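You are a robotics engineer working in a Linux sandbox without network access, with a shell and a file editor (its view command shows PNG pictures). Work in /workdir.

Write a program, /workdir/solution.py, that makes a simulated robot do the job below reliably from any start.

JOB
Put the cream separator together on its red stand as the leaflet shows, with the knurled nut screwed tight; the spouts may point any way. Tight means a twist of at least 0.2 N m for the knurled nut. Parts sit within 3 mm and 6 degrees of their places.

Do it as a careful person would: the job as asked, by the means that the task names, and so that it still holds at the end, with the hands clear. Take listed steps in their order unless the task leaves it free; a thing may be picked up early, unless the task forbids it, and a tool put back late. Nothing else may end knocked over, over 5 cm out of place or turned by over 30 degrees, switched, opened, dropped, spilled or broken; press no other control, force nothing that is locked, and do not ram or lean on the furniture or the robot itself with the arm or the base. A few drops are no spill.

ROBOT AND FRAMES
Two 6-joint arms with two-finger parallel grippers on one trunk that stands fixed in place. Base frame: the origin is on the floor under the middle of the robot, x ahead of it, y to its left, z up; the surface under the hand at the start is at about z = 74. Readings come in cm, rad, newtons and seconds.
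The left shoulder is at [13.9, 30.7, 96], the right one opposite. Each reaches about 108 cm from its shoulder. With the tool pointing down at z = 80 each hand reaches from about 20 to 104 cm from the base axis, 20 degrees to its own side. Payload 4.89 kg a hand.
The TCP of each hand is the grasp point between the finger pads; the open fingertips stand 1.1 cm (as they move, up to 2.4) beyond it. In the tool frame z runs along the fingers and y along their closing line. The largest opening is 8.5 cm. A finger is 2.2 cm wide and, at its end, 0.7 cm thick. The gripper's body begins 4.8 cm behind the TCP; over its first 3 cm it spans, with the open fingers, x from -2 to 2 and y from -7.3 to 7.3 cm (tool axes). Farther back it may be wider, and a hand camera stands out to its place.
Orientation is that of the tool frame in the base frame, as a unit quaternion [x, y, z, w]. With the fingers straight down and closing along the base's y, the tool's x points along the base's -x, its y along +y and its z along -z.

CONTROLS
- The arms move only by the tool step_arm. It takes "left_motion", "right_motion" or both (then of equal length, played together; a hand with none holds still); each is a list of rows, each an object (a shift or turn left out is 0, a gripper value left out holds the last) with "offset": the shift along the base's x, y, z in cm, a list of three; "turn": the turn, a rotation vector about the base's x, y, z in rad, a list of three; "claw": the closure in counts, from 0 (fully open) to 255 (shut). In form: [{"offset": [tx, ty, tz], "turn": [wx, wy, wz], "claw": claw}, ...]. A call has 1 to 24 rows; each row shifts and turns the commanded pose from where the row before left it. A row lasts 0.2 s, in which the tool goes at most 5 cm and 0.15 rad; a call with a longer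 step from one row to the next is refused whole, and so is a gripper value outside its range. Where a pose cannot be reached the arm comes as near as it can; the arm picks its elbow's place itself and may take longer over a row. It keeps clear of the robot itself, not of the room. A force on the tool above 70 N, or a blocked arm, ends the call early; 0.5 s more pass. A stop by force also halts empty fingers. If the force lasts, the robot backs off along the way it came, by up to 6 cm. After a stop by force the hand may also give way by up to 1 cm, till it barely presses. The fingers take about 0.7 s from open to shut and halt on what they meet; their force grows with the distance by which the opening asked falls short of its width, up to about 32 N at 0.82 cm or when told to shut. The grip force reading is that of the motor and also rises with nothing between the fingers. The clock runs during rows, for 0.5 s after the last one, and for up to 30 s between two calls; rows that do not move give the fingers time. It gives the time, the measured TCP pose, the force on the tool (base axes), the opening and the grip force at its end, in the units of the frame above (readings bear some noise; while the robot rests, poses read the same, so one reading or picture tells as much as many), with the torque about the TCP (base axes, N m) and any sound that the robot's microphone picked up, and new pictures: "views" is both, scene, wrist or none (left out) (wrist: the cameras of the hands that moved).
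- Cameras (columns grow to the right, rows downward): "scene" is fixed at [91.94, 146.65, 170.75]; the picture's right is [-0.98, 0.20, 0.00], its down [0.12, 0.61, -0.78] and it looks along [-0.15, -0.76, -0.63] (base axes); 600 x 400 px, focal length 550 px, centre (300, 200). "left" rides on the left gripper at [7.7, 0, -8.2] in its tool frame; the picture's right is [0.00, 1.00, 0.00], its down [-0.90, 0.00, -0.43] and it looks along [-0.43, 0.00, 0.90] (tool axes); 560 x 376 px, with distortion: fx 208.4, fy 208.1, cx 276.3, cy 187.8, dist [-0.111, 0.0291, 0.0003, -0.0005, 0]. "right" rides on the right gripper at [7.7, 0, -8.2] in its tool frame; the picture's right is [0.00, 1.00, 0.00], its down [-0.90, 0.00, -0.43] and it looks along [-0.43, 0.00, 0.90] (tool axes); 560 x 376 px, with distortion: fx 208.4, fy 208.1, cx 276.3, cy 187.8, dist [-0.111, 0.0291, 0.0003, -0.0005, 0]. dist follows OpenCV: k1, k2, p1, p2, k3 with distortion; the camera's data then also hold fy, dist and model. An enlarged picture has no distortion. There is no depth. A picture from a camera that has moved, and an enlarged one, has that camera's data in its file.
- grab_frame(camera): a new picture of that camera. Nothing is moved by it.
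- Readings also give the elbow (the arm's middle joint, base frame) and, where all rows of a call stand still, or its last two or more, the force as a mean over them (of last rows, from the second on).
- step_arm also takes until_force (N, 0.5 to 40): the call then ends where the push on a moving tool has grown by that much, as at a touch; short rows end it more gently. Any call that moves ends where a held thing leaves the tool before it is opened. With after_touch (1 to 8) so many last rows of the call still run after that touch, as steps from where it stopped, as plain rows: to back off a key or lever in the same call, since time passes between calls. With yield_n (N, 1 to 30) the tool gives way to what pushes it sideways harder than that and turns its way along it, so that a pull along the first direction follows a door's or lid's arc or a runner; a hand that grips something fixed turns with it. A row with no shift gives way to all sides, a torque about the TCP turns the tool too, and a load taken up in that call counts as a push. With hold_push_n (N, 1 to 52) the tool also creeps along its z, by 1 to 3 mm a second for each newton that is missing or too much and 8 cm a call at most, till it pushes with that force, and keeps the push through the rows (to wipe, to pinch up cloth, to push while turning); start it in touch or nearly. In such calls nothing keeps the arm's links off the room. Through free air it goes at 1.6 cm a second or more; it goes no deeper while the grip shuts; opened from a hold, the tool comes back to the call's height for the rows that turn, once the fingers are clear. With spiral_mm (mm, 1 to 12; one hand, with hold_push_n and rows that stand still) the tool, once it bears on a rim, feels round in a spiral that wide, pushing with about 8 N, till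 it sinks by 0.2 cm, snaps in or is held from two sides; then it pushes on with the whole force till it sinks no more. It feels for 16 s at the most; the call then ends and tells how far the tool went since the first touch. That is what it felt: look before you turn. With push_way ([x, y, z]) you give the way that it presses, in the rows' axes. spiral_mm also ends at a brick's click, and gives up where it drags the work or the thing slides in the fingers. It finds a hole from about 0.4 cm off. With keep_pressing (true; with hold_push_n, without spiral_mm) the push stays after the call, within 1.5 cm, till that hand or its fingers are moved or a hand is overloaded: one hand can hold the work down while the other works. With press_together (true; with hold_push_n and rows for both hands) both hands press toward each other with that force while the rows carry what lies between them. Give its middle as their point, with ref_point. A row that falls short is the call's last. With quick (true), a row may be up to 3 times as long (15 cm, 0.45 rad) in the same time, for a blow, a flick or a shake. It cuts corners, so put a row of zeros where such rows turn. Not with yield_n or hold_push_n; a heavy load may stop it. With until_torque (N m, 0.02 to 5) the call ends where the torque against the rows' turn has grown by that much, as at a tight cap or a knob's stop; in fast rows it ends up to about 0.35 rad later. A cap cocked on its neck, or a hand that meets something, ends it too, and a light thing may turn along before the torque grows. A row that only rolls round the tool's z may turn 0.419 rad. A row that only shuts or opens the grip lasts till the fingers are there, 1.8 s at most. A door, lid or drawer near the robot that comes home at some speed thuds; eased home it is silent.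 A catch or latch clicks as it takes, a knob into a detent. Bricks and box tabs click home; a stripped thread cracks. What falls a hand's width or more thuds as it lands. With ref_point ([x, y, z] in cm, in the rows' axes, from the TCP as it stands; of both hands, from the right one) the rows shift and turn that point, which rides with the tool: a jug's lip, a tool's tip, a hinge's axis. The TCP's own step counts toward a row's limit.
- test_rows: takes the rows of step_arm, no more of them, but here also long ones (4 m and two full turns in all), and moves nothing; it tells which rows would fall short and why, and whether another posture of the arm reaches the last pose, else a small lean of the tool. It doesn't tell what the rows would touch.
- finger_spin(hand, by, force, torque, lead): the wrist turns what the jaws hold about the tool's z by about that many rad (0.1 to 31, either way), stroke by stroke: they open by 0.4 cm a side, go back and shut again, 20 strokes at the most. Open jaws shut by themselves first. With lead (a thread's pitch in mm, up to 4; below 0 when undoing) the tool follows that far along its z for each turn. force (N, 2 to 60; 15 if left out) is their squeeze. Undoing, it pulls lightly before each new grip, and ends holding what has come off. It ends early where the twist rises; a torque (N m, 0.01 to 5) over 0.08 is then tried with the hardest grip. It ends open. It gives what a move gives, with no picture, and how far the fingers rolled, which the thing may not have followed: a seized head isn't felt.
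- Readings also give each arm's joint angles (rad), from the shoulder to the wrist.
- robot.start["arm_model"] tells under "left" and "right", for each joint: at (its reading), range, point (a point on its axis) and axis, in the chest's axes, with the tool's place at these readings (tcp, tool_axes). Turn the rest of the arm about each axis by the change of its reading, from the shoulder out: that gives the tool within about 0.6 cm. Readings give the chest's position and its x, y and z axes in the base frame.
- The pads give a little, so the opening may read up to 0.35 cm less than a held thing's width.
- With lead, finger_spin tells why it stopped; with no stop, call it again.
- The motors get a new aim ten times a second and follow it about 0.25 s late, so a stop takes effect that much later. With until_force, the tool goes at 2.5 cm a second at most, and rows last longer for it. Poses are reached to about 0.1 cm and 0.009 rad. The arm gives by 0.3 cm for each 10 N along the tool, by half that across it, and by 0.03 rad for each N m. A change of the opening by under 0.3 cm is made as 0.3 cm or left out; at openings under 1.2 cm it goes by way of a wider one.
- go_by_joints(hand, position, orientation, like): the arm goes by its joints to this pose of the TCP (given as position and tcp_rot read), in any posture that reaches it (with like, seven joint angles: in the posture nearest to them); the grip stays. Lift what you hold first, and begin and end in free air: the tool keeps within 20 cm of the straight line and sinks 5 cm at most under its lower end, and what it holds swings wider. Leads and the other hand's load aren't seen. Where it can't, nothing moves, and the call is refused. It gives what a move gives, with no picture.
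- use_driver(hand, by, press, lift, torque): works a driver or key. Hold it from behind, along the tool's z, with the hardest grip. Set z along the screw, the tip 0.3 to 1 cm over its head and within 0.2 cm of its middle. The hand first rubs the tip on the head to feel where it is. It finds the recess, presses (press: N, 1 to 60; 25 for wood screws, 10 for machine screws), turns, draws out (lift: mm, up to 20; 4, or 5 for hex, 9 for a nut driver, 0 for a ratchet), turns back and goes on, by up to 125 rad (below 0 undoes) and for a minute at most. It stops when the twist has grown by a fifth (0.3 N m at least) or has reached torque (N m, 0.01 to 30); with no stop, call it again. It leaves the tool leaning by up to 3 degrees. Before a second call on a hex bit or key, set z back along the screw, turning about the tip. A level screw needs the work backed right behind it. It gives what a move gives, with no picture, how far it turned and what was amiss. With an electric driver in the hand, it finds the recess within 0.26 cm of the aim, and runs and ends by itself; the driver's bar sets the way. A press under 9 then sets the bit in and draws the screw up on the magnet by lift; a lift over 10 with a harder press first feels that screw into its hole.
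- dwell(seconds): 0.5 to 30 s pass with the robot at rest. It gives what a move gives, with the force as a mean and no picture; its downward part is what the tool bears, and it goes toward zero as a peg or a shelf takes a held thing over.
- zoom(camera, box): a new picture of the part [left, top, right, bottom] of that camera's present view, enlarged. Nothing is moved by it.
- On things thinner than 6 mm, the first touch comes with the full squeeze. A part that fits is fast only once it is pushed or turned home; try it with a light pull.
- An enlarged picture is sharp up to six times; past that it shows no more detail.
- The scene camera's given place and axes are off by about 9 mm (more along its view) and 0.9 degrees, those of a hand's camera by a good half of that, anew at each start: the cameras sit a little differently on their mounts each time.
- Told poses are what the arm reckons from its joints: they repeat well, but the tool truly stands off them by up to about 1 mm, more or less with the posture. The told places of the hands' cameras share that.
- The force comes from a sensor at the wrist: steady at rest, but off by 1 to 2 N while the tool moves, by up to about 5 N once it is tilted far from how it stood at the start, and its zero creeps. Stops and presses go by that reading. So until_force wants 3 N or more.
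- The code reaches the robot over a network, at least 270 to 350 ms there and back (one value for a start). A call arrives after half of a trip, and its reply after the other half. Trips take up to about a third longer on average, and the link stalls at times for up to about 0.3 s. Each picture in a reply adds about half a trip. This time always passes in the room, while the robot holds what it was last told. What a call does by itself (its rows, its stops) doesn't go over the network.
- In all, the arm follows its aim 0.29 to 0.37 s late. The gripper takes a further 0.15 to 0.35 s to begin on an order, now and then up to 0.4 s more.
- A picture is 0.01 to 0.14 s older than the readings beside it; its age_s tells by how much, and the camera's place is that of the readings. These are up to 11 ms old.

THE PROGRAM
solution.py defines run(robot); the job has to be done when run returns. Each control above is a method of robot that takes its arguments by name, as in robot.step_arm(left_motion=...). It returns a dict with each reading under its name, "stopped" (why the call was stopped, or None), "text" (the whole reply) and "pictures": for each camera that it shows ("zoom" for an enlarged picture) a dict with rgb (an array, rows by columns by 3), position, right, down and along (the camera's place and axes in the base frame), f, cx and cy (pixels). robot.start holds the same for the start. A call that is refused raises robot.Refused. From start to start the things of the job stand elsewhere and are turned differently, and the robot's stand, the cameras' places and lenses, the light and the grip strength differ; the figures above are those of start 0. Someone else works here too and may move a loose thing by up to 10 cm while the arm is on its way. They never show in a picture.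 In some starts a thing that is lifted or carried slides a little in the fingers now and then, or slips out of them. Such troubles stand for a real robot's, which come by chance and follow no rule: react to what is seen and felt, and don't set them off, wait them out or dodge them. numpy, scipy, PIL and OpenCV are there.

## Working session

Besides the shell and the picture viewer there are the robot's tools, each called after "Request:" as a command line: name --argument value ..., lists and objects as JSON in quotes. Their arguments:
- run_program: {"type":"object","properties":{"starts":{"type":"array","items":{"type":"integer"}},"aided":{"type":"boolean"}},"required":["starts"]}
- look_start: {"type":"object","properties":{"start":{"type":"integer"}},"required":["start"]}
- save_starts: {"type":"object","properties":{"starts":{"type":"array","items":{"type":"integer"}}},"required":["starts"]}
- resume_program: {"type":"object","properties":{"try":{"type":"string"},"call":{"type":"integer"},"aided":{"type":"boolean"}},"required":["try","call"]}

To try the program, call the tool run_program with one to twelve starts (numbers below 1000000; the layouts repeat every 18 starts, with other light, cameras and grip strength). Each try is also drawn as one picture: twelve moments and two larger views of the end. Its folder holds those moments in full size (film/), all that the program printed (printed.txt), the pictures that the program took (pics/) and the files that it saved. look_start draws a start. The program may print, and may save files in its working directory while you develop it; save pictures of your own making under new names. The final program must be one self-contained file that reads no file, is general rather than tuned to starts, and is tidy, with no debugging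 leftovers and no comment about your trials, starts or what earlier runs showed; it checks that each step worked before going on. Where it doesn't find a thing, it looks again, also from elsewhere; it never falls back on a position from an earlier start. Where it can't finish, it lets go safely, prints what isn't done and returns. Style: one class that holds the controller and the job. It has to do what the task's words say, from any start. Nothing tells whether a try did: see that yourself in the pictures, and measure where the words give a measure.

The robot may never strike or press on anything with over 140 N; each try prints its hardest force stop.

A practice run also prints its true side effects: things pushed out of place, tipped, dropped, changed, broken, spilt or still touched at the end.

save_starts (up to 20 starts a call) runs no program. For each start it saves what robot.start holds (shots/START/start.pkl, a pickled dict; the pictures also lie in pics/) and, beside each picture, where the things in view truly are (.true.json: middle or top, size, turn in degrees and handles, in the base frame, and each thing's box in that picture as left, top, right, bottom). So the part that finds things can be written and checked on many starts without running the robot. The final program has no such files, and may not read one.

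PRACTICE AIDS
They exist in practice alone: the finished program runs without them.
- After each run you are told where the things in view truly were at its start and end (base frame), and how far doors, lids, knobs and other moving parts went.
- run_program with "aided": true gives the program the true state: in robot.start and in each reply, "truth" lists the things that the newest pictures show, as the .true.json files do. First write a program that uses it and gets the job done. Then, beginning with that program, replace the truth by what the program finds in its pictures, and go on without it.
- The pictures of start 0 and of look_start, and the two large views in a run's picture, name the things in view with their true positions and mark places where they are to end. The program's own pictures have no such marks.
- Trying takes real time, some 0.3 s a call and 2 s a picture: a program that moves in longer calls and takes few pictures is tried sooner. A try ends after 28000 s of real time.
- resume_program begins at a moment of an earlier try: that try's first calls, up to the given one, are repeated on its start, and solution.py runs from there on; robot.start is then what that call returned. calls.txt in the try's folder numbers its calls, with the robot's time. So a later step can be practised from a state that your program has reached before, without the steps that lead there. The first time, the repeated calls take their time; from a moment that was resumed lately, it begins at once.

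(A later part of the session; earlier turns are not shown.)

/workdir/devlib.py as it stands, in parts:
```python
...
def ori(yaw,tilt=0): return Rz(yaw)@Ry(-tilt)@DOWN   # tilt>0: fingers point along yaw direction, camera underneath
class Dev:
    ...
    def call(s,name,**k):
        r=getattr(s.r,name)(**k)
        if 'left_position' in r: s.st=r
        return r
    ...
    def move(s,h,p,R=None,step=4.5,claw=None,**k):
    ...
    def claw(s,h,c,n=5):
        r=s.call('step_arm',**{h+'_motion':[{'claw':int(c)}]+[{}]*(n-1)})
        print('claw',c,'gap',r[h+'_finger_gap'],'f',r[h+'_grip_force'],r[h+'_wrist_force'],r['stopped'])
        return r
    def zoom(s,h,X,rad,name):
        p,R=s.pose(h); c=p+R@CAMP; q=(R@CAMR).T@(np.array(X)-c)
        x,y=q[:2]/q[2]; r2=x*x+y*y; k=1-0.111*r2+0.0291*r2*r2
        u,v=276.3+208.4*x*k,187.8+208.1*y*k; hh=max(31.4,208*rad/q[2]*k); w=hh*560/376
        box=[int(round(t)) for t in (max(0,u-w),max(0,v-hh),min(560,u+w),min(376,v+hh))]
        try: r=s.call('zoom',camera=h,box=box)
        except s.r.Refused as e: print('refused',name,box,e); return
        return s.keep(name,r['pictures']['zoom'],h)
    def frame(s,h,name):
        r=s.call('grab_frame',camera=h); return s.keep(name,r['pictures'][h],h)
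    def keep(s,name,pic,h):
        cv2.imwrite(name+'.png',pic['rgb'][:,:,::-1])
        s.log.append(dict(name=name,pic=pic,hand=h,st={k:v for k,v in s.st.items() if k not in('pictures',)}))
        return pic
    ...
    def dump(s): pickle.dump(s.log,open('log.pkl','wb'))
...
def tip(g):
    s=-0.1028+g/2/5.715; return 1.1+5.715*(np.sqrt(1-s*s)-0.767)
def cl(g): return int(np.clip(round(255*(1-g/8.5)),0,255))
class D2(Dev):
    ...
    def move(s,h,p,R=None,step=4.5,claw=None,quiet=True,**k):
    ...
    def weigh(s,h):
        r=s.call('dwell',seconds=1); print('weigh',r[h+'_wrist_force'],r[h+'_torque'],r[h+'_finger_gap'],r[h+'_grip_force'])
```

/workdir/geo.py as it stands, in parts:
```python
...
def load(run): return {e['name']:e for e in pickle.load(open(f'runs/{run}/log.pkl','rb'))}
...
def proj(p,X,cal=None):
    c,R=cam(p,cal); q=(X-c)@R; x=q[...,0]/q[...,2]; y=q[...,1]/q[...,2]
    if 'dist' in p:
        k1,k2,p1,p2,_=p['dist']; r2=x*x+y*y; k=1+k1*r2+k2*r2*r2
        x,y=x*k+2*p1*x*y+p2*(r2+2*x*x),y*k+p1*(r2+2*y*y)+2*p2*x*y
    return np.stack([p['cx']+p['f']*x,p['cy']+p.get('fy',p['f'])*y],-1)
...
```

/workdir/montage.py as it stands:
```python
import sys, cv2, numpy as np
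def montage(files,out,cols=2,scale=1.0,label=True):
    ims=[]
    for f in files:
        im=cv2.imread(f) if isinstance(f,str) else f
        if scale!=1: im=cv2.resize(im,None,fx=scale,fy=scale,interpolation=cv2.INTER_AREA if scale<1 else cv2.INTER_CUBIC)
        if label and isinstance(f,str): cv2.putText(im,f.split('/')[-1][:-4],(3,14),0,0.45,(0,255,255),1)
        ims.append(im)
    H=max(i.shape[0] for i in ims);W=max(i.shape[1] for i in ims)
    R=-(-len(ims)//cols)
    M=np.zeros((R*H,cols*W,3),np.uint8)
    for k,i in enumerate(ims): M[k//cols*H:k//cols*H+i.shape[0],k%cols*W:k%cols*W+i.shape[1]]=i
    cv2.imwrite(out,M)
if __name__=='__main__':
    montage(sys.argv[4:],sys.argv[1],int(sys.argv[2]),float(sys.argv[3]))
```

```bash
cd /workdir; R=$(ls -d runs/* | tail -1); echo $R; cut -c1-900 $R/printed.txt | grep -v '^ *$' | head -50; tail -1 $R/calls.txt | cut -c1-200
```

```text
runs/007_start0
['time_s: 338.8', 'left_position: [69.68, 32.88, 93.84]', 'left_tcp_rot: [0.438, 0.899, 0.0, 0.001]', 'left_wrist_force: [0.1, 0.3, 0.0]', 'left_mean force: [0.05, 0.26, 0.06]', 'left_torque: [-0.04, 0.0, 0.0]', 'left_finger_gap: 4.49', 'left_grip_force: 0.0', 'fingers rolled: 3.002', 'strokes: 3'] ['stopped', 'text', 'time_s', 'fingers rolled', 'strokes', 'truth', 'pictures']
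  T n0 bowl bottom [69.6, 32.9, 87.1] [7.8, 7.8, 9.3] 75.0 0 [82.5, 91.8]
  T n0 bowl hood [69.7, 32.9, 86.6] [7.2, 7.2, 7.2] 103.0 0 [83.0, 90.2]
  T n0 knurled nut [69.6, 32.9, 91.9] [3.0, 2.9, 1.2] 18.0 0 [91.3, 92.5]
['time_s: 370.3', 'left_position: [69.65, 32.95, 93.8]', 'left_tcp_rot: [0.967, 0.256, -0.001, 0.003]', 'left_wrist_force: [-0.1, 0.3, 0.4]', 'left_mean force: [0.0, 0.41, 0.48]', 'left_torque: [-0.04, -0.02, -0.01]', 'left_finger_gap: 4.39', 'left_grip_force: 0.1', 'fingers rolled: 7.994', 'strokes: 4'] ['stopped', 'text', 'time_s', 'fingers rolled', 'strokes', 'truth', 'pictures']
  T n1 bowl bottom [69.7, 32.9, 87.1] [7.8, 7.8, 9.3] 125.0 0 [82.5, 91.8]
  T n1 bowl hood [69.7, 33.0, 86.6] [7.2, 7.2, 7.2] 160.0 0 [83.0, 90.2]
  T n1 knurled nut [69.7, 32.9, 91.8] [3.0, 2.9, 1.2] -80.0 0 [91.2, 92.4]
['time_s: 433.6', 'left_position: [69.68, 33.02, 93.71]', 'left_tcp_rot: [0.968, 0.251, -0.007, 0.005]', 'left_wrist_force: [-0.1, 0.8, 0.4]', 'left_mean force: [-0.32, 0.07, 0.2]', 'left_torque: [-0.11, -0.03, 0.0]', 'left_finger_gap: 4.37', 'left_grip_force: 0.1', 'fingers rolled: 15.708', 'strokes: 6'] ['stopped', 'text', 'time_s', 'fingers rolled', 'strokes', 'truth', 'pictures']
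  T n2 bowl bottom [69.7, 32.9, 87.1] [7.8, 7.8, 9.3] -167.0 0 [82.5, 91.8]
  T n2 bowl hood [69.6, 32.9, 86.6] [7.2, 7.2, 7.2] -118.0 0 [83.0, 90.2]
  T n2 knurled nut [69.7, 32.9, 91.7] [3.0, 2.9, 1.2] 100.0 0 [91.1, 92.3]
['time_s: 458.4', 'left_position: [69.62, 33.0, 93.74]', 'left_tcp_rot: [0.948, 0.317, -0.005, 0.004]', 'left_wrist_force: [-0.1, 0.1, 0.3]', 'left_mean force: [0.37, 0.34, 0.23]', 'left_torque: [-0.01, -0.02, 0.01]', 'left_finger_gap: 4.37', 'left_grip_force: 0.1', 'fingers rolled: 3.002', 'strokes: 3'] ['stopped', 'text', 'time_s', 'fingers rolled', 'strokes', 'truth', 'pictures']
  T n3 bowl bottom [69.6, 32.9, 87.1] [7.8, 7.8, 9.3] 73.0 0 [82.5, 91.8]
  T n3 bowl hood [69.6, 32.9, 86.6] [7.2, 7.2, 7.2] 123.0 0 [83.0, 90.2]
  T n3 knurled nut [69.6, 32.9, 91.7] [3.0, 2.9, 1.2] -72.0 0 [91.1, 92.3]
194 458.8 s zoom
```

```bash
cd /workdir
cat > e5.py <<'EOF'
def show(d,name,X,tag,hw=50):
    c=d.sc
    q=np.array([c['right'],c['down'],c['along']])@(np.array(X)-c['position']); u=c['cx']+c['f']*q[0]/q[2]; v=c['cy']+c['f']*q[1]/q[2]
    r=d.call('zoom',camera='scene',box=[int(u-hw),int(v-hw*2/3),int(u+hw),int(v+hw*2/3)]); d.keep(tag,r['pictures']['zoom'],'scene')
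    for t in r['truth']:
        if name in t['name']: print('  T',tag,t['name'],t['centre'],t['size'],t['yaw'],t['tilt'],t['foot_top_z'])
def run(robot):
    d=D2(robot); h='left'; Z=74.08
    d.move('right',[50,-45,115])
    P=np.array([61.54,5.4,Z+2.15]); R=ori(np.radians(136),-0.55)
    T=P-R@np.array([0,0,tip(7.4)-0.6])
    d.move(h,T+[0,0,25],R); d.move(h,T+[0,0,3],R); d.move(h,T,R,step=1)
    for g in (7.3,6.9,6.5):
        d.claw(h,cl(g),1); d.frame(h,f'r{g}')
    d.move(h,T+[0,0,4],R,step=1); show(d,'ring',P+[0,0,4],'r1s'); d.frame(h,'r2')
    d.claw(h,cl(7.0),1); show(d,'ring',P+[0,0,4],'r2s')
    d.move(h,T+[0,0,0.1],R,step=1); d.claw(h,0,1); d.move(h,T+[0,0,22],R); show(d,'ring',P,'r3s')
    # wall pinches, closing axis radial
    for name,C,top,rad,az,depth,tilt in [('cream',[83.66,38.78],3.25,5.35,np.radians(135),1.5,0),('chamber',[77.02,56.84],4.65,5.35,np.radians(190),1.8,0),('tank',[90.6,67.52],7.95,8.85,np.radians(197),2.5,0.17)]:
        e=np.array([np.cos(az),np.sin(az),0]); R=ori(az-np.pi/2)
        R=Rot.from_rotvec(np.cross([0,0,1],e)*tilt).as_matrix()@R
        T=np.r_[C,Z+top-depth]+e*rad-R[:,2]*tip(0.3)
        d.move(h,T+[0,0,18],R,claw=cl(2.0)); d.move(h,T-R[:,2]*4,R); d.move(h,T,R,step=1,until_force=6); print(name,d.st[h+'_wrist_force'],d.st[h+'_torque'])
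        d.claw(h,255,1); d.move(h,T+[0,0,4],R,step=1); d.weigh(h); d.frame(h,name); show(d,name,np.r_[C,80],name+'s',70)
        d.move(h,T,R,step=1,until_force=6); d.claw(h,cl(2.0),1); d.move(h,T+[0,0,18],R)
    d.dump(); print(' '*1500)
EOF
cat devlib.py e5.py > solution.py
```

```text
(no output)
```

Request:
run_program --starts '[0]' --aided true

```text
start 0: the program ran to its end; ended at 87 s after 52 calls; force stops 0; side effects: none; picture: runs/008_start0/film.png
truly, at the start (base frame, cm): bowl bottom middle [57.4, 40.1, 78.6], turned -145.0 degrees; rubber ring middle [61.5, 5.4, 76.1], turned -134.0 degrees; skimming disc middle [42.2, 26.6, 77.5], turned -135.0 degrees; skimming disc middle [36.2, 20.6, 77.5], turned -135.0 degrees; skimming disc middle [30.2, 14.5, 77.5], turned -135.0 degrees; skimming disc middle [48.2, 20.7, 77.5], turned -135.0 degrees; skimming disc middle [42.2, 14.6, 77.5], turned -135.0 degrees; necked disc middle [36.3, 8.6, 78.2], turned -135.0 degrees; bowl hood middle [62.9, 21.2, 77.6], turned -120.0 degrees; skim milk spout middle [108.9, 44.1, 77.5], turned -140.0 degrees; cream spout middle [85.5, 40.4, 75.6], turned 42.0 degrees; float chamber middle [77.0, 56.8, 76.3], turned -142.0 degrees; float middle [66.0, 44.8, 75.4], turned -146.0 degrees; milk tank middle [90.5, 67.5, 77.9], turned -135.0 degrees; tap plug middle [49.9, 0.2, 79.5], turned -109.0 degrees; knurled nut middle [59.0, -7.2, 74.6], turned -169.0 degrees
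truly, at the end (base frame, cm): bowl bottom middle [57.4, 40.1, 78.6], turned -145.0 degrees; rubber ring middle [61.1, 5.1, 76.1], turned -133.0 degrees; skimming disc middle [42.2, 26.6, 77.5], turned -135.0 degrees; skimming disc middle [36.2, 20.6, 77.5], turned -135.0 degrees; skimming disc middle [30.2, 14.5, 77.5], turned -135.0 degrees; skimming disc middle [48.2, 20.7, 77.5], turned -135.0 degrees; skimming disc middle [42.2, 14.6, 77.5], turned -135.0 degrees; necked disc middle [36.3, 8.6, 78.2], turned -135.0 degrees; bowl hood middle [62.9, 21.2, 77.6], turned -120.0 degrees; skim milk spout middle [108.9, 44.1, 77.5], turned -140.0 degrees; cream spout middle [85.4, 40.5, 75.6], turned 43.0 degrees; float chamber middle [77.0, 56.9, 76.3], turned -141.0 degrees; float middle [66.0, 44.8, 75.4], turned -146.0 degrees; milk tank middle [90.1, 67.8, 77.9], turned -131.0 degrees; tap plug middle [49.9, 0.2, 79.5], turned -109.0 degrees; knurled nut middle [59.0, -7.2, 74.6], turned -169.0 degrees
2s rubber ring [61.4, 5.4, 76.1] [7.6, 7.6, 0.3] -134.0 0 [76.0, 76.3]
claw 0 gap 8.47 f 0.1 [0.6, -0.2, 0.3] None
  T r3s rubber ring [61.1, 5.1, 76.1] [7.6, 7.6, 0.3] -133.0 0 [76.0, 76.3]
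cream [0.2, -0.3, 0.4] [0.04, 0.02, 0.0]
claw 255 gap 0.77 f 32.0 [-0.1, -0.3, 0.2] None
weigh [0.3, 0.1, -1.2] [0.0, 0.06, -0.01] 0.77 31.6
  T creams cream spout [85.4, 40.5, 79.7] [16.1, 11.2, 3.3] 43.0 1 [78.0, 81.5]
claw 195 gap 1.99 f 0.0 [-0.1, 0.3, 0.0] None
chamber [0.2, -0.2, 0.4] [0.03, 0.02, 0.0]
claw 255 gap 0.72 f 31.5 [-0.1, 0.2, 0.8] None
weigh [0.0, 0.0, -1.4] [-0.01, 0.03, -0.01] 0.72 32.3
  T chambers float chamber [77.0, 56.9, 80.5] [11.2, 11.2, 4.7] -141.0 2 [77.9, 83.2]
claw 195 gap 2.04 f 0.1 [0.1, 0.1, 0.3] None
tank [0.0, 0.4, 0.5] [-0.05, 0.0, -0.01]
claw 255 gap 0.53 f 30.5 [0.9, 0.9, 1.7] None
weigh [0.4, 0.2, -3.0] [-0.08, 0.21, -0.01] 0.53 29.5
  T tanks milk tank [90.0, 67.8, 81.7] [18.0, 17.5, 7.9] -131.0 1 [77.6, 85.8]
claw 195 gap 1.99 f 0.1 [0.3, 0.5, -0.1] None
```

```bash
cd /workdir; R=$(ls -d runs/* | tail -1); echo $R; cut -c1-200 $R/printed.txt | grep -v '^ *$' | head -50; tail -1 $R/calls.txt | cut -c1-200; cd $R; python3 ../../montage.py ../../tmp/a.png 4 0.8 r7.3.png r6.5.png r1s.png r2.png cream.png creams.png chamber.png chambers.png tank.png tanks.png r2s.png r3s.png
```

```text
runs/008_start0
claw 36 gap 7.37 f 0.0 [0.6, -0.1, -0.2] None
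claw 48 gap 6.89 f 0.7 [0.7, 0.2, -0.1] None
claw 60 gap 6.53 f 0.8 [0.5, 0.1, -0.3] None
  T r1s rubber ring [61.4, 5.4, 76.1] [7.6, 7.6, 0.3] -134.0 0 [76.0, 76.3]
claw 45 gap 7.08 f 0.1 [0.5, -0.2, -0.5] None
  T r2s rubber ring [61.4, 5.4, 76.1] [7.6, 7.6, 0.3] -134.0 0 [76.0, 76.3]
claw 0 gap 8.47 f 0.1 [0.6, -0.2, 0.3] None
  T r3s rubber ring [61.1, 5.1, 76.1] [7.6, 7.6, 0.3] -133.0 0 [76.0, 76.3]
cream [0.2, -0.3, 0.4] [0.04, 0.02, 0.0]
claw 255 gap 0.77 f 32.0 [-0.1, -0.3, 0.2] None
weigh [0.3, 0.1, -1.2] [0.0, 0.06, -0.01] 0.77 31.6
  T creams cream spout [85.4, 40.5, 79.7] [16.1, 11.2, 3.3] 43.0 1 [78.0, 81.5]
claw 195 gap 1.99 f 0.0 [-0.1, 0.3, 0.0] None
chamber [0.2, -0.2, 0.4] [0.03, 0.02, 0.0]
claw 255 gap 0.72 f 31.5 [-0.1, 0.2, 0.8] None
weigh [0.0, 0.0, -1.4] [-0.01, 0.03, -0.01] 0.72 32.3
  T chambers float chamber [77.0, 56.9, 80.5] [11.2, 11.2, 4.7] -141.0 2 [77.9, 83.2]
claw 195 gap 2.04 f 0.1 [0.1, 0.1, 0.3] None
tank [0.0, 0.4, 0.5] [-0.05, 0.0, -0.01]
claw 255 gap 0.53 f 30.5 [0.9, 0.9, 1.7] None
weigh [0.4, 0.2, -3.0] [-0.08, 0.21, -0.01] 0.53 29.5
  T tanks milk tank [90.0, 67.8, 81.7] [18.0, 17.5, 7.9] -131.0 1 [77.6, 85.8]
claw 195 gap 1.99 f 0.1 [0.3, 0.5, -0.1] None
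52 87.3 s step_arm
```

View /workdir/tmp/a.png

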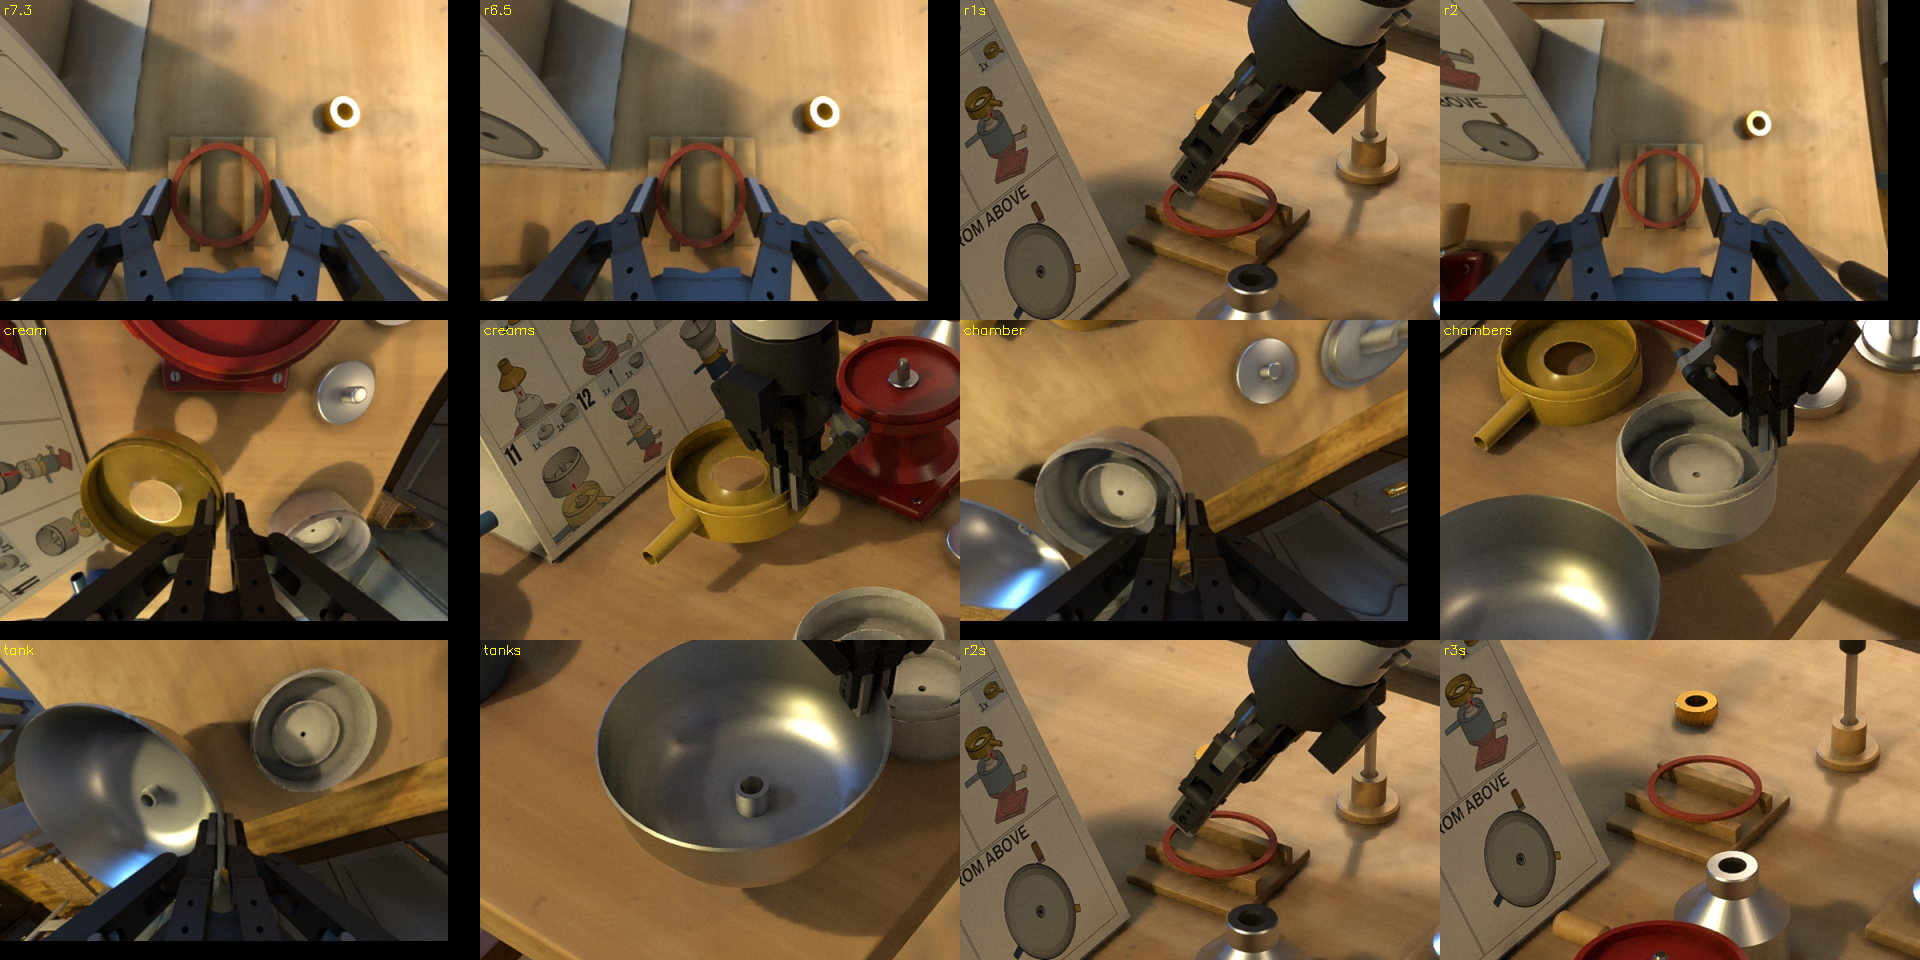

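```bash
cd /workdir
cat > t5.py <<'EOF'
from geo import *
from montage import montage
def find_stand(pic):
    g=0.5; xs=np.arange(25,115,g); ys=np.arange(-80,80,g)
    X=np.stack(np.broadcast_arrays(xs[None],ys[:,None],82.3),-1)
    im=cv2.remap(pic['rgb'],proj(pic,X).astype(np.float32),None,cv2.INTER_LINEAR).astype(np.float32)
    red=((im[...,0]+4)/(im[...,1]+4)>2.1)&(im[...,0]>1.5*im[...,2])&(im[...,0]>40)
    k=np.hypot(*np.mgrid[-22:23,-22:23])*g
    ker=(k<5.6)/(k<5.6).sum()-0.5*((k>8)&(k<11))/((k>8)&(k<11)).sum()
    s=cv2.filter2D(red.astype(np.float32),-1,ker)
    i,j=np.unravel_index(s.argmax(),s.shape); s2=s.copy(); s2[max(0,i-30):i+30,max(0,j-30):j+30]=0
    return xs[j],ys[i],round(float(s.max()),2),round(float(s2.max()),2)
for s in range(18):
    d=pickle.load(open(f'shots/{s}/start.pkl','rb'))
    print(s,[find_stand(d['pictures'][c]) for c in ('scene','left','right')])
EOF
python3 t5.py | sed 's/np.float64//g'
```

```text
0 [((69.0), (33.0), 0.82, 0.25), ((65.5), (37.5), 0.35, 0.0), ((68.0), (30.0), 0.87, 0.01)]
1 [((70.0), (33.0), 0.88, 0.22), ((68.0), (33.0), 0.91, 0.0), ((67.0), (29.0), 0.83, 0.0)]
2 [((64.0), (32.5), 0.48, 0.18), ((65.0), (37.0), 0.57, 0.01), ((65.5), (27.5), 0.77, 0.0)]
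3 [((75.0), (-22.5), 0.93, 0.17), ((65.0), (-23.0), 0.43, 0.02), ((71.5), (-27.0), 0.71, 0.01)]
4 [((73.0), (-24.0), 0.94, 0.18), ((65.5), (-22.0), 0.53, 0.01), ((67.5), (-28.5), 0.62, 0.0)]
5 [((73.5), (42.5), 0.76, 0.28), ((68.0), (34.5), 0.92, 0.0), ((69.0), (30.0), 0.87, 0.0)]
6 [((70.0), (32.0), 0.81, 0.29), ((69.0), (34.0), 0.88, 0.0), ((63.5), (29.0), 0.62, 0.0)]
7 [((75.0), (-25.5), 0.86, 0.16), ((67.5), (-22.5), 0.67, 0.01), ((68.0), (-29.5), 0.73, 0.06)]
8 [((73.5), (37.0), 0.79, 0.22), ((66.0), (32.5), 0.74, 0.0), ((64.5), (29.0), 0.69, 0.0)]
9 [((69.0), (36.5), 0.89, 0.19), ((67.0), (35.0), 0.81, 0.01), ((66.5), (29.5), 0.75, 0.0)]
10 [((68.0), (37.5), 0.93, 0.18), ((66.5), (32.0), 0.76, 0.0), ((67.5), (29.5), 0.83, 0.0)]
11 [((76.0), (44.0), 0.78, 0.25), ((65.0), (36.5), 0.55, 0.05), ((65.0), (29.5), 0.71, 0.0)]
12 [((69.0), (34.5), 0.88, 0.18), ((68.0), (34.5), 0.81, 0.0), ((67.5), (29.0), 0.84, 0.0)]
13 [((69.5), (34.0), 0.85, 0.33), ((67.0), (34.5), 0.87, 0.0), ((65.5), (28.0), 0.8, 0.0)]
14 [((70.5), (33.0), 0.88, 0.19), ((68.5), (33.0), 0.84, 0.0), ((64.5), (27.5), 0.78, 0.0)]
15 [((62.5), (33.0), 0.41, 0.25), ((67.5), (35.0), 0.89, 0.02), ((68.0), (31.0), 0.8, 0.0)]
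16 [((75.0), (41.0), 0.71, 0.22), ((67.5), (34.0), 0.79, 0.0), ((68.5), (29.0), 0.8, 0.0)]
17 [((66.0), (35.0), 0.94, 0.17), ((65.5), (36.0), 0.82, 0.0), ((65.5), (28.5), 0.82, 0.01)]
```

```bash
cd /workdir; df -h . | tail -1; cat > e6.py <<'EOF'
def project(p,X):
    q=(X-p['position'])@np.array([p['right'],p['down'],p['along']]).T; x=q[...,0]/q[...,2]; y=q[...,1]/q[...,2]
    if 'dist' in p:
        r2=x*x+y*y; k=1+p['dist'][0]*r2+p['dist'][1]*r2*r2; x,y=x*k,y*k
    return np.stack([p['cx']+p['f']*x,p['cy']+p['f']*y],-1)
def find_stand(pics,z):
    g=0.5; xs=np.arange(25,115,g); ys=np.arange(-80,80,g)
    X=np.stack(np.broadcast_arrays(xs[None],ys[:,None],z),-1); s=0
    for pic in pics:
        im=cv2.remap(pic['rgb'],project(pic,X).astype(np.float32),None,cv2.INTER_LINEAR).astype(np.float32)
        red=((im[...,0]+4)/(im[...,1]+4)>2.1)&(im[...,0]>1.5*im[...,2])&(im[...,0]>40)
        k=np.hypot(*np.mgrid[-22:23,-22:23])*g
        ker=(k<5.6)/(k<5.6).sum()-0.5*((k>8)&(k<11))/((k>8)&(k<11)).sum()
        s=s+cv2.filter2D(red.astype(np.float32),-1,ker)
    i,j=np.unravel_index(s.argmax(),s.shape); return np.array([xs[j],ys[i]])
def run(robot):
    d=D2(robot); S=find_stand(robot.start['pictures'].values(),81.)
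    h,o,side=('left','right',1) if S[1]>0 else ('right','left',-1)
    d.move(o,[48,-side*48,115])
    e=S-[6,side*42]; e/=np.linalg.norm(e); n=np.array([-e[1],e[0]]); yaw=np.arctan2(e[1],e[0]); full=[]
    for i,(a,b) in enumerate([(-26,19),(-26,-19),(4,-19),(4,19)]):
        c=S+a*e+b*side*n
        d.move(h,[*(c+7.7*e),106],ori(yaw))
        for nm,box in (('full',[0,0,560,376]),('l',[0,20,300,221]),('r',[260,20,560,221])):
            r=d.call('zoom',camera=h,box=box); p=d.keep(f'v{i}{nm}',r['pictures']['zoom'],h)
            if nm=='full': full.append(p); d.log[-1]['truth']=r.get('truth')
        if i==1: S=find_stand(full,82.)
        d.zoom(h,[*S,82.5],8,f'v{i}s')
    S=find_stand(full,82.)
    for i,(dy,z) in enumerate([(-1.5,92),(1.5,92)]):
        d.move(h,[*S,106 if i==0 else z],ori(yaw+dy),step=5); d.move(h,[*S,z]); d.zoom(h,[*S,82.5],7,f'c{i}')
    d.dump(); print(S,' '*1500)
EOF
cat devlib.py e6.py > solution.py
```

```text
/dev/vda        252G  1.6G   80G   2% /
```

Request:
run_program --starts '[0,2,3,7,13,15]' --aided true

```text
start 0: the program ran to its end; ended at 37 s after 27 calls; force stops 0; side effects: none; picture: runs/009_start0/film.png
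truly, at the start (base frame, cm): bowl bottom middle [57.4, 40.1, 78.6], turned -145.0 degrees; rubber ring middle [61.5, 5.4, 76.1], turned -134.0 degrees; skimming disc middle [42.2, 26.6, 77.5], turned -135.0 degrees; skimming disc middle [36.2, 20.6, 77.5], turned -135.0 degrees; skimming disc middle [30.2, 14.5, 77.5], turned -135.0 degrees; skimming disc middle [48.2, 20.7, 77.5], turned -135.0 degrees; skimming disc middle [42.2, 14.6, 77.5], turned -135.0 degrees; necked disc middle [36.3, 8.6, 78.2], turned -135.0 degrees; bowl hood middle [62.9, 21.2, 77.6], turned -120.0 degrees; skim milk spout middle [108.9, 44.1, 77.5], turned -140.0 degrees; cream spout middle [85.5, 40.4, 75.6], turned 42.0 degrees; float chamber middle [77.0, 56.8, 76.3], turned -142.0 degrees; float middle [66.0, 44.8, 75.4], turned -146.0 degrees; milk tank middle [90.5, 67.5, 77.9], turned -135.0 degrees; tap plug middle [49.9, 0.2, 79.5], turned -109.0 degrees; knurled nut middle [59.0, -7.2, 74.6], turned -169.0 degrees
truly, at the end (base frame, cm): bowl bottom middle [57.4, 40.1, 78.6], turned -145.0 degrees; rubber ring middle [61.5, 5.4, 76.1], turned -134.0 degrees; skimming disc middle [42.2, 26.6, 77.5], turned -135.0 degrees; skimming disc middle [36.2, 20.6, 77.5], turned -135.0 degrees; skimming disc middle [30.2, 14.5, 77.5], turned -135.0 degrees; skimming disc middle [48.2, 20.7, 77.5], turned -135.0 degrees; skimming disc middle [42.2, 14.6, 77.5], turned -135.0 degrees; necked disc middle [36.3, 8.6, 78.2], turned -135.0 degrees; bowl hood middle [62.9, 21.2, 77.6], turned -120.0 degrees; skim milk spout middle [108.9, 44.1, 77.5], turned -140.0 degrees; cream spout middle [85.5, 40.4, 75.6], turned 42.0 degrees; float chamber middle [77.0, 56.8, 76.3], turned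 -142.0 degrees; float middle [66.0, 44.8, 75.4], turned -146.0 degrees; milk tank middle [90.5, 67.5, 77.9], turned -135.0 degrees; tap plug middle [49.9, 0.2, 79.5], turned -109.0 degrees; knurled nut middle [59.0, -7.2, 74.6], turned -169.0 degrees
[69.5 32.5]

start 2: the program ran to its end; ended at 35 s after 27 calls; force stops 0; side effects: none; picture: runs/009_start2/film.png
truly, at the start (base frame, cm): bowl bottom middle [52.1, 33.4, 78.6], turned -113.0 degrees; rubber ring middle [62.0, 1.5, 76.1], turned -138.0 degrees; skimming disc middle [40.8, 23.2, 77.5], turned -138.0 degrees; skimming disc middle [34.5, 17.5, 77.5], turned -138.0 degrees; skimming disc middle [28.1, 11.9, 77.5], turned -138.0 degrees; skimming disc middle [46.5, 16.8, 77.5], turned -138.0 degrees; skimming disc middle [40.1, 11.2, 77.5], turned -138.0 degrees; necked disc middle [33.8, 5.5, 78.2], turned -138.0 degrees; bowl hood middle [59.4, 25.1, 77.6], turned -136.0 degrees; skim milk spout middle [110.3, 41.8, 77.5], turned -116.0 degrees; cream spout middle [88.1, 42.0, 75.6], turned 45.0 degrees; float chamber middle [77.0, 54.1, 76.3], turned -142.0 degrees; float middle [67.2, 46.2, 75.4], turned -131.0 degrees; milk tank middle [91.2, 67.5, 77.9], turned -136.0 degrees; tap plug middle [48.8, 5.0, 79.5], turned -166.0 degrees; knurled nut middle [54.7, -11.9, 74.6], turned -166.0 degrees
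truly, at the end (base frame, cm): bowl bottom middle [52.1, 33.4, 78.6], turned -113.0 degrees; rubber ring middle [62.0, 1.5, 76.1], turned -138.0 degrees; skimming disc middle [40.8, 23.2, 77.5], turned -138.0 degrees; skimming disc middle [34.5, 17.5, 77.5], turned -138.0 degrees; skimming disc middle [28.1, 11.9, 77.5], turned -138.0 degrees; skimming disc middle [46.5, 16.8, 77.5], turned -138.0 degrees; skimming disc middle [40.1, 11.2, 77.5], turned -138.0 degrees; necked disc middle [33.8, 5.5, 78.2], turned -138.0 degrees; bowl hood middle [59.4, 25.1, 77.6], turned -136.0 degrees; skim milk spout middle [110.3, 41.8, 77.5], turned -116.0 degrees; cream spout middle [88.1, 42.0, 75.6], turned 45.0 degrees; float chamber middle [77.0, 54.1, 76.3], turned -142.0 degrees; float middle [67.2, 46.2, 75.4], turned -131.0 degrees; milk tank middle [91.2, 67.5, 77.9], turned -136.0 degrees; tap plug middle [48.8, 5.0, 79.5], turned -166.0 degrees; knurled nut middle [54.7, -11.9, 74.6], turned -166.0 degrees
[69. 33.]

start 3: the program ran to its end; ended at 35 s after 27 calls; force stops 0; side effects: none; picture: runs/009_start3/film.png
truly, at the start (base frame, cm): bowl bottom middle [60.6, -14.4, 78.6], turned -174.0 degrees; rubber ring middle [46.9, -34.3, 76.1], turned 175.0 degrees; skimming disc middle [48.5, -14.4, 77.5], turned 174.0 degrees; skimming disc middle [40.1, -13.5, 77.5], turned 174.0 degrees; skimming disc middle [31.6, -12.7, 77.5], turned 174.0 degrees; skimming disc middle [47.7, -22.8, 77.5], turned 174.0 degrees; skimming disc middle [39.3, -22.0, 77.5], turned 174.0 degrees; necked disc middle [30.8, -21.2, 78.2], turned 174.0 degrees; bowl hood middle [59.8, -34.0, 77.6], turned -157.0 degrees; skim milk spout middle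 [109.6, -50.7, 77.5], turned 176.0 degrees; cream spout middle [91.8, -32.7, 75.6], turned 7.0 degrees; float chamber middle [93.4, -14.8, 76.3], turned -174.0 degrees; float middle [77.4, -16.2, 75.4], turned -147.0 degrees; milk tank middle [111.6, -21.3, 77.9], turned 176.0 degrees; tap plug middle [33.9, -40.8, 79.5], turned -158.0 degrees; knurled nut middle [39.8, -51.5, 74.6], turned 150.0 degrees
truly, at the end (base frame, cm): bowl bottom middle [60.6, -14.4, 78.6], turned -174.0 degrees; rubber ring middle [46.9, -34.3, 76.1], turned 175.0 degrees; skimming disc middle [48.5, -14.4, 77.5], turned 174.0 degrees; skimming disc middle [40.1, -13.5, 77.5], turned 174.0 degrees; skimming disc middle [31.6, -12.7, 77.5], turned 174.0 degrees; skimming disc middle [47.7, -22.8, 77.5], turned 174.0 degrees; skimming disc middle [39.3, -22.0, 77.5], turned 174.0 degrees; necked disc middle [30.8, -21.2, 78.2], turned 174.0 degrees; bowl hood middle [59.8, -34.0, 77.6], turned -157.0 degrees; skim milk spout middle [109.6, -50.7, 77.5], turned 176.0 degrees; cream spout middle [91.8, -32.7, 75.6], turned 7.0 degrees; float chamber middle [93.4, -14.8, 76.3], turned -174.0 degrees; float middle [77.4, -16.2, 75.4], turned -147.0 degrees; milk tank middle [111.6, -21.3, 77.9], turned 176.0 degrees; tap plug middle [33.9, -40.8, 79.5], turned -158.0 degrees; knurled nut middle [39.8, -51.5, 74.6], turned 150.0 degrees
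[ 72.5 -27. ]

start 7: the program ran to its end; ended at 36 s after 27 calls; force stops 0; side effects: none; picture: runs/009_start7/film.png
truly, at the start (base frame, cm): bowl bottom middle [58.6, -11.2, 78.6], turned -172.0 degrees; rubber ring middle [45.9, -36.6, 76.1], turned -178.0 degrees; skimming disc middle [43.5, -13.1, 77.5], turned -180.0 degrees; skimming disc middle [35.0, -13.1, 77.5], turned -180.0 degrees; skimming disc middle [26.5, -13.1, 77.5], turned -180.0 degrees; skimming disc middle [43.6, -21.6, 77.5], turned -180.0 degrees; skimming disc middle [35.1, -21.6, 77.5], turned -180.0 degrees; necked disc middle [26.6, -21.6, 78.2], turned -180.0 degrees; bowl hood middle [56.7, -24.5, 77.6], turned -151.0 degrees; skim milk spout middle [108.5, -51.9, 77.5], turned -159.0 degrees; cream spout middle [93.0, -32.2, 75.6], turned -6.0 degrees; float chamber middle [92.1, -14.0, 76.3], turned -169.0 degrees; float middle [78.6, -9.8, 75.4], turned -179.0 degrees; milk tank middle [111.4, -21.5, 77.9], turned -177.0 degrees; tap plug middle [31.8, -31.2, 79.5], turned 159.0 degrees; knurled nut middle [35.8, -49.7, 74.6], turned -144.0 degrees
truly, at the end (base frame, cm): bowl bottom middle [58.6, -11.2, 78.6], turned -172.0 degrees; rubber ring middle [45.9, -36.6, 76.1], turned -178.0 degrees; skimming disc middle [43.5, -13.1, 77.5], turned -180.0 degrees; skimming disc middle [35.0, -13.1, 77.5], turned -180.0 degrees; skimming disc middle [26.5, -13.1, 77.5], turned -180.0 degrees; skimming disc middle [43.6, -21.6, 77.5], turned -180.0 degrees; skimming disc middle [35.1, -21.6, 77.5], turned -180.0 degrees; necked disc middle [26.6, -21.6, 78.2], turned -180.0 degrees; bowl hood middle [56.7, -24.5, 77.6], turned -151.0 degrees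; skim milk spout middle [108.5, -51.9, 77.5], turned -159.0 degrees; cream spout middle [93.0, -32.2, 75.6], turned -6.0 degrees; float chamber middle [92.1, -14.0, 76.3], turned -169.0 degrees; float middle [78.6, -9.8, 75.4], turned -179.0 degrees; milk tank middle [111.4, -21.5, 77.9], turned -177.0 degrees; tap plug middle [31.8, -31.2, 79.5], turned 159.0 degrees; separator leaflet middle [73.8, -51.0, 87.3], turned 180.0 degrees
[ 72.5 -26. ]

start 13: the program ran to its end; ended at 35 s after 27 calls; force stops 0; side effects: none; picture: runs/009_start13/film.png
truly, at the start (base frame, cm): bowl bottom middle [54.4, 33.2, 78.6], turned -117.0 degrees; rubber ring middle [58.8, 5.8, 76.1], turned -138.0 degrees; skimming disc middle [42.1, 20.9, 77.5], turned -134.0 degrees; skimming disc middle [36.1, 14.8, 77.5], turned -134.0 degrees; skimming disc middle [30.2, 8.7, 77.5], turned -134.0 degrees; skimming disc middle [48.2, 15.0, 77.5], turned -134.0 degrees; skimming disc middle [42.2, 8.9, 77.5], turned -134.0 degrees; necked disc middle [36.3, 2.8, 78.2], turned -134.0 degrees; bowl hood middle [65.1, 17.0, 77.6], turned -117.0 degrees; skim milk spout middle [111.2, 41.9, 77.5], turned -109.0 degrees; cream spout middle [86.0, 41.4, 75.6], turned 52.0 degrees; float chamber middle [76.8, 53.4, 76.3], turned -138.0 degrees; float middle [66.3, 45.4, 75.4], turned -162.0 degrees; milk tank middle [90.8, 67.6, 77.9], turned -131.0 degrees; tap plug middle [45.8, -1.9, 79.5], turned -139.0 degrees; knurled nut middle [64.1, -10.5, 74.6], turned -159.0 degrees
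truly, at the end (base frame, cm): bowl bottom middle [54.4, 33.2, 78.6], turned -117.0 degrees; rubber ring middle [58.8, 5.8, 76.1], turned -138.0 degrees; skimming disc middle [42.1, 20.9, 77.5], turned -134.0 degrees; skimming disc middle [36.1, 14.8, 77.5], turned -134.0 degrees; skimming disc middle [30.2, 8.7, 77.5], turned -134.0 degrees; skimming disc middle [48.2, 15.0, 77.5], turned -134.0 degrees; skimming disc middle [42.2, 8.9, 77.5], turned -134.0 degrees; necked disc middle [36.3, 2.8, 78.2], turned -134.0 degrees; bowl hood middle [65.1, 17.0, 77.6], turned -117.0 degrees; skim milk spout middle [111.2, 41.9, 77.5], turned -109.0 degrees; cream spout middle [86.0, 41.4, 75.6], turned 52.0 degrees; float chamber middle [76.8, 53.4, 76.3], turned -138.0 degrees; float middle [66.3, 45.4, 75.4], turned -162.0 degrees; milk tank middle [90.8, 67.6, 77.9], turned -131.0 degrees; tap plug middle [45.8, -1.9, 79.5], turned -139.0 degrees; knurled nut middle [64.1, -10.5, 74.6], turned -159.0 degrees
[69.5 33. ]

start 15: the program ran to its end; ended at 32 s after 27 calls; force stops 0; side effects: none; picture: runs/009_start15/film.png
truly, at the start (base frame, cm): bowl bottom middle [48.2, 30.4, 78.6], turned -140.0 degrees; rubber ring middle [57.7, 6.0, 76.1], turned -135.0 degrees; skimming disc middle [42.6, 19.5, 77.5], turned -137.0 degrees; skimming disc middle [36.4, 13.7, 77.5], turned -137.0 degrees; skimming disc middle [30.2, 7.9, 77.5], turned -137.0 degrees; skimming disc middle [48.4, 13.4, 77.5], turned -137.0 degrees; skimming disc middle [42.2, 7.5, 77.5], turned -137.0 degrees; necked disc middle [36.0, 1.7, 78.2], turned -137.0 degrees; bowl hood middle [64.9, 20.2, 77.6], turned -171.0 degrees; skim milk spout middle [107.6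, 42.9, 77.5], turned -139.0 degrees; cream spout middle [85.8, 43.6, 75.6], turned 66.0 degrees; float chamber middle [77.4, 58.2, 76.3], turned -131.0 degrees; float middle [57.4, 37.1, 75.4], turned -166.0 degrees; milk tank middle [95.2, 65.0, 77.9], turned -138.0 degrees; tap plug middle [53.9, -6.5, 79.5], turned -132.0 degrees; knurled nut middle [57.9, -11.2, 74.6], turned -169.0 degrees
truly, at the end (base frame, cm): bowl bottom middle [48.2, 30.4, 78.6], turned -140.0 degrees; rubber ring middle [57.7, 6.0, 76.1], turned -135.0 degrees; skimming disc middle [42.6, 19.5, 77.5], turned -137.0 degrees; skimming disc middle [36.4, 13.7, 77.5], turned -137.0 degrees; skimming disc middle [30.2, 7.9, 77.5], turned -137.0 degrees; skimming disc middle [48.4, 13.4, 77.5], turned -137.0 degrees; skimming disc middle [42.2, 7.5, 77.5], turned -137.0 degrees; necked disc middle [36.0, 1.7, 78.2], turned -137.0 degrees; bowl hood middle [64.9, 20.2, 77.6], turned -171.0 degrees; skim milk spout middle [107.6, 42.9, 77.5], turned -139.0 degrees; cream spout middle [85.8, 43.6, 75.6], turned 66.0 degrees; float chamber middle [77.4, 58.2, 76.3], turned -131.0 degrees; float middle [57.4, 37.1, 75.4], turned -166.0 degrees; milk tank middle [95.2, 65.0, 77.9], turned -138.0 degrees; tap plug middle [53.9, -6.5, 79.5], turned -132.0 degrees; knurled nut middle [57.9, -11.2, 74.6], turned -169.0 degrees
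[69.5 33.5]
```

```bash
cd /workdir; ls -d --full-time runs/*/ -l | tail -6; R=$(ls -d runs/*start3 | tail -1); echo $R; grep -v '^ *$' $R/printed.txt | cut -c1-200;  tail -1 $R/calls.txt; cd $R; python3 ../../montage.py ../../tmp/a.png 4 0.8 v0full.png v1full.png v2full.png v3full.png v0l.png v1r.png v2r.png v3l.png v0s.png v2s.png c0.png c1.png
```

```text
drwxr-xr-x 4 agent agent 4096 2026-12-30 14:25:36.615808847 +0000 runs/009_start0/
drwxr-xr-x 4 agent agent 4096 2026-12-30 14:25:38.047808907 +0000 runs/009_start13/
drwxr-xr-x 4 agent agent 4096 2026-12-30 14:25:31.627808636 +0000 runs/009_start15/
drwxr-xr-x 4 agent agent 4096 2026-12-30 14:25:55.883809659 +0000 runs/009_start2/
drwxr-xr-x 4 agent agent 4096 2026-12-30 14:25:55.195809630 +0000 runs/009_start3/
drwxr-xr-x 4 agent agent 4096 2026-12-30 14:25:36.547808844 +0000 runs/009_start7/
runs/009_start3
[ 72.5 -27. ]                                                                                                                                                                                           
27 35.1 s zoom
```

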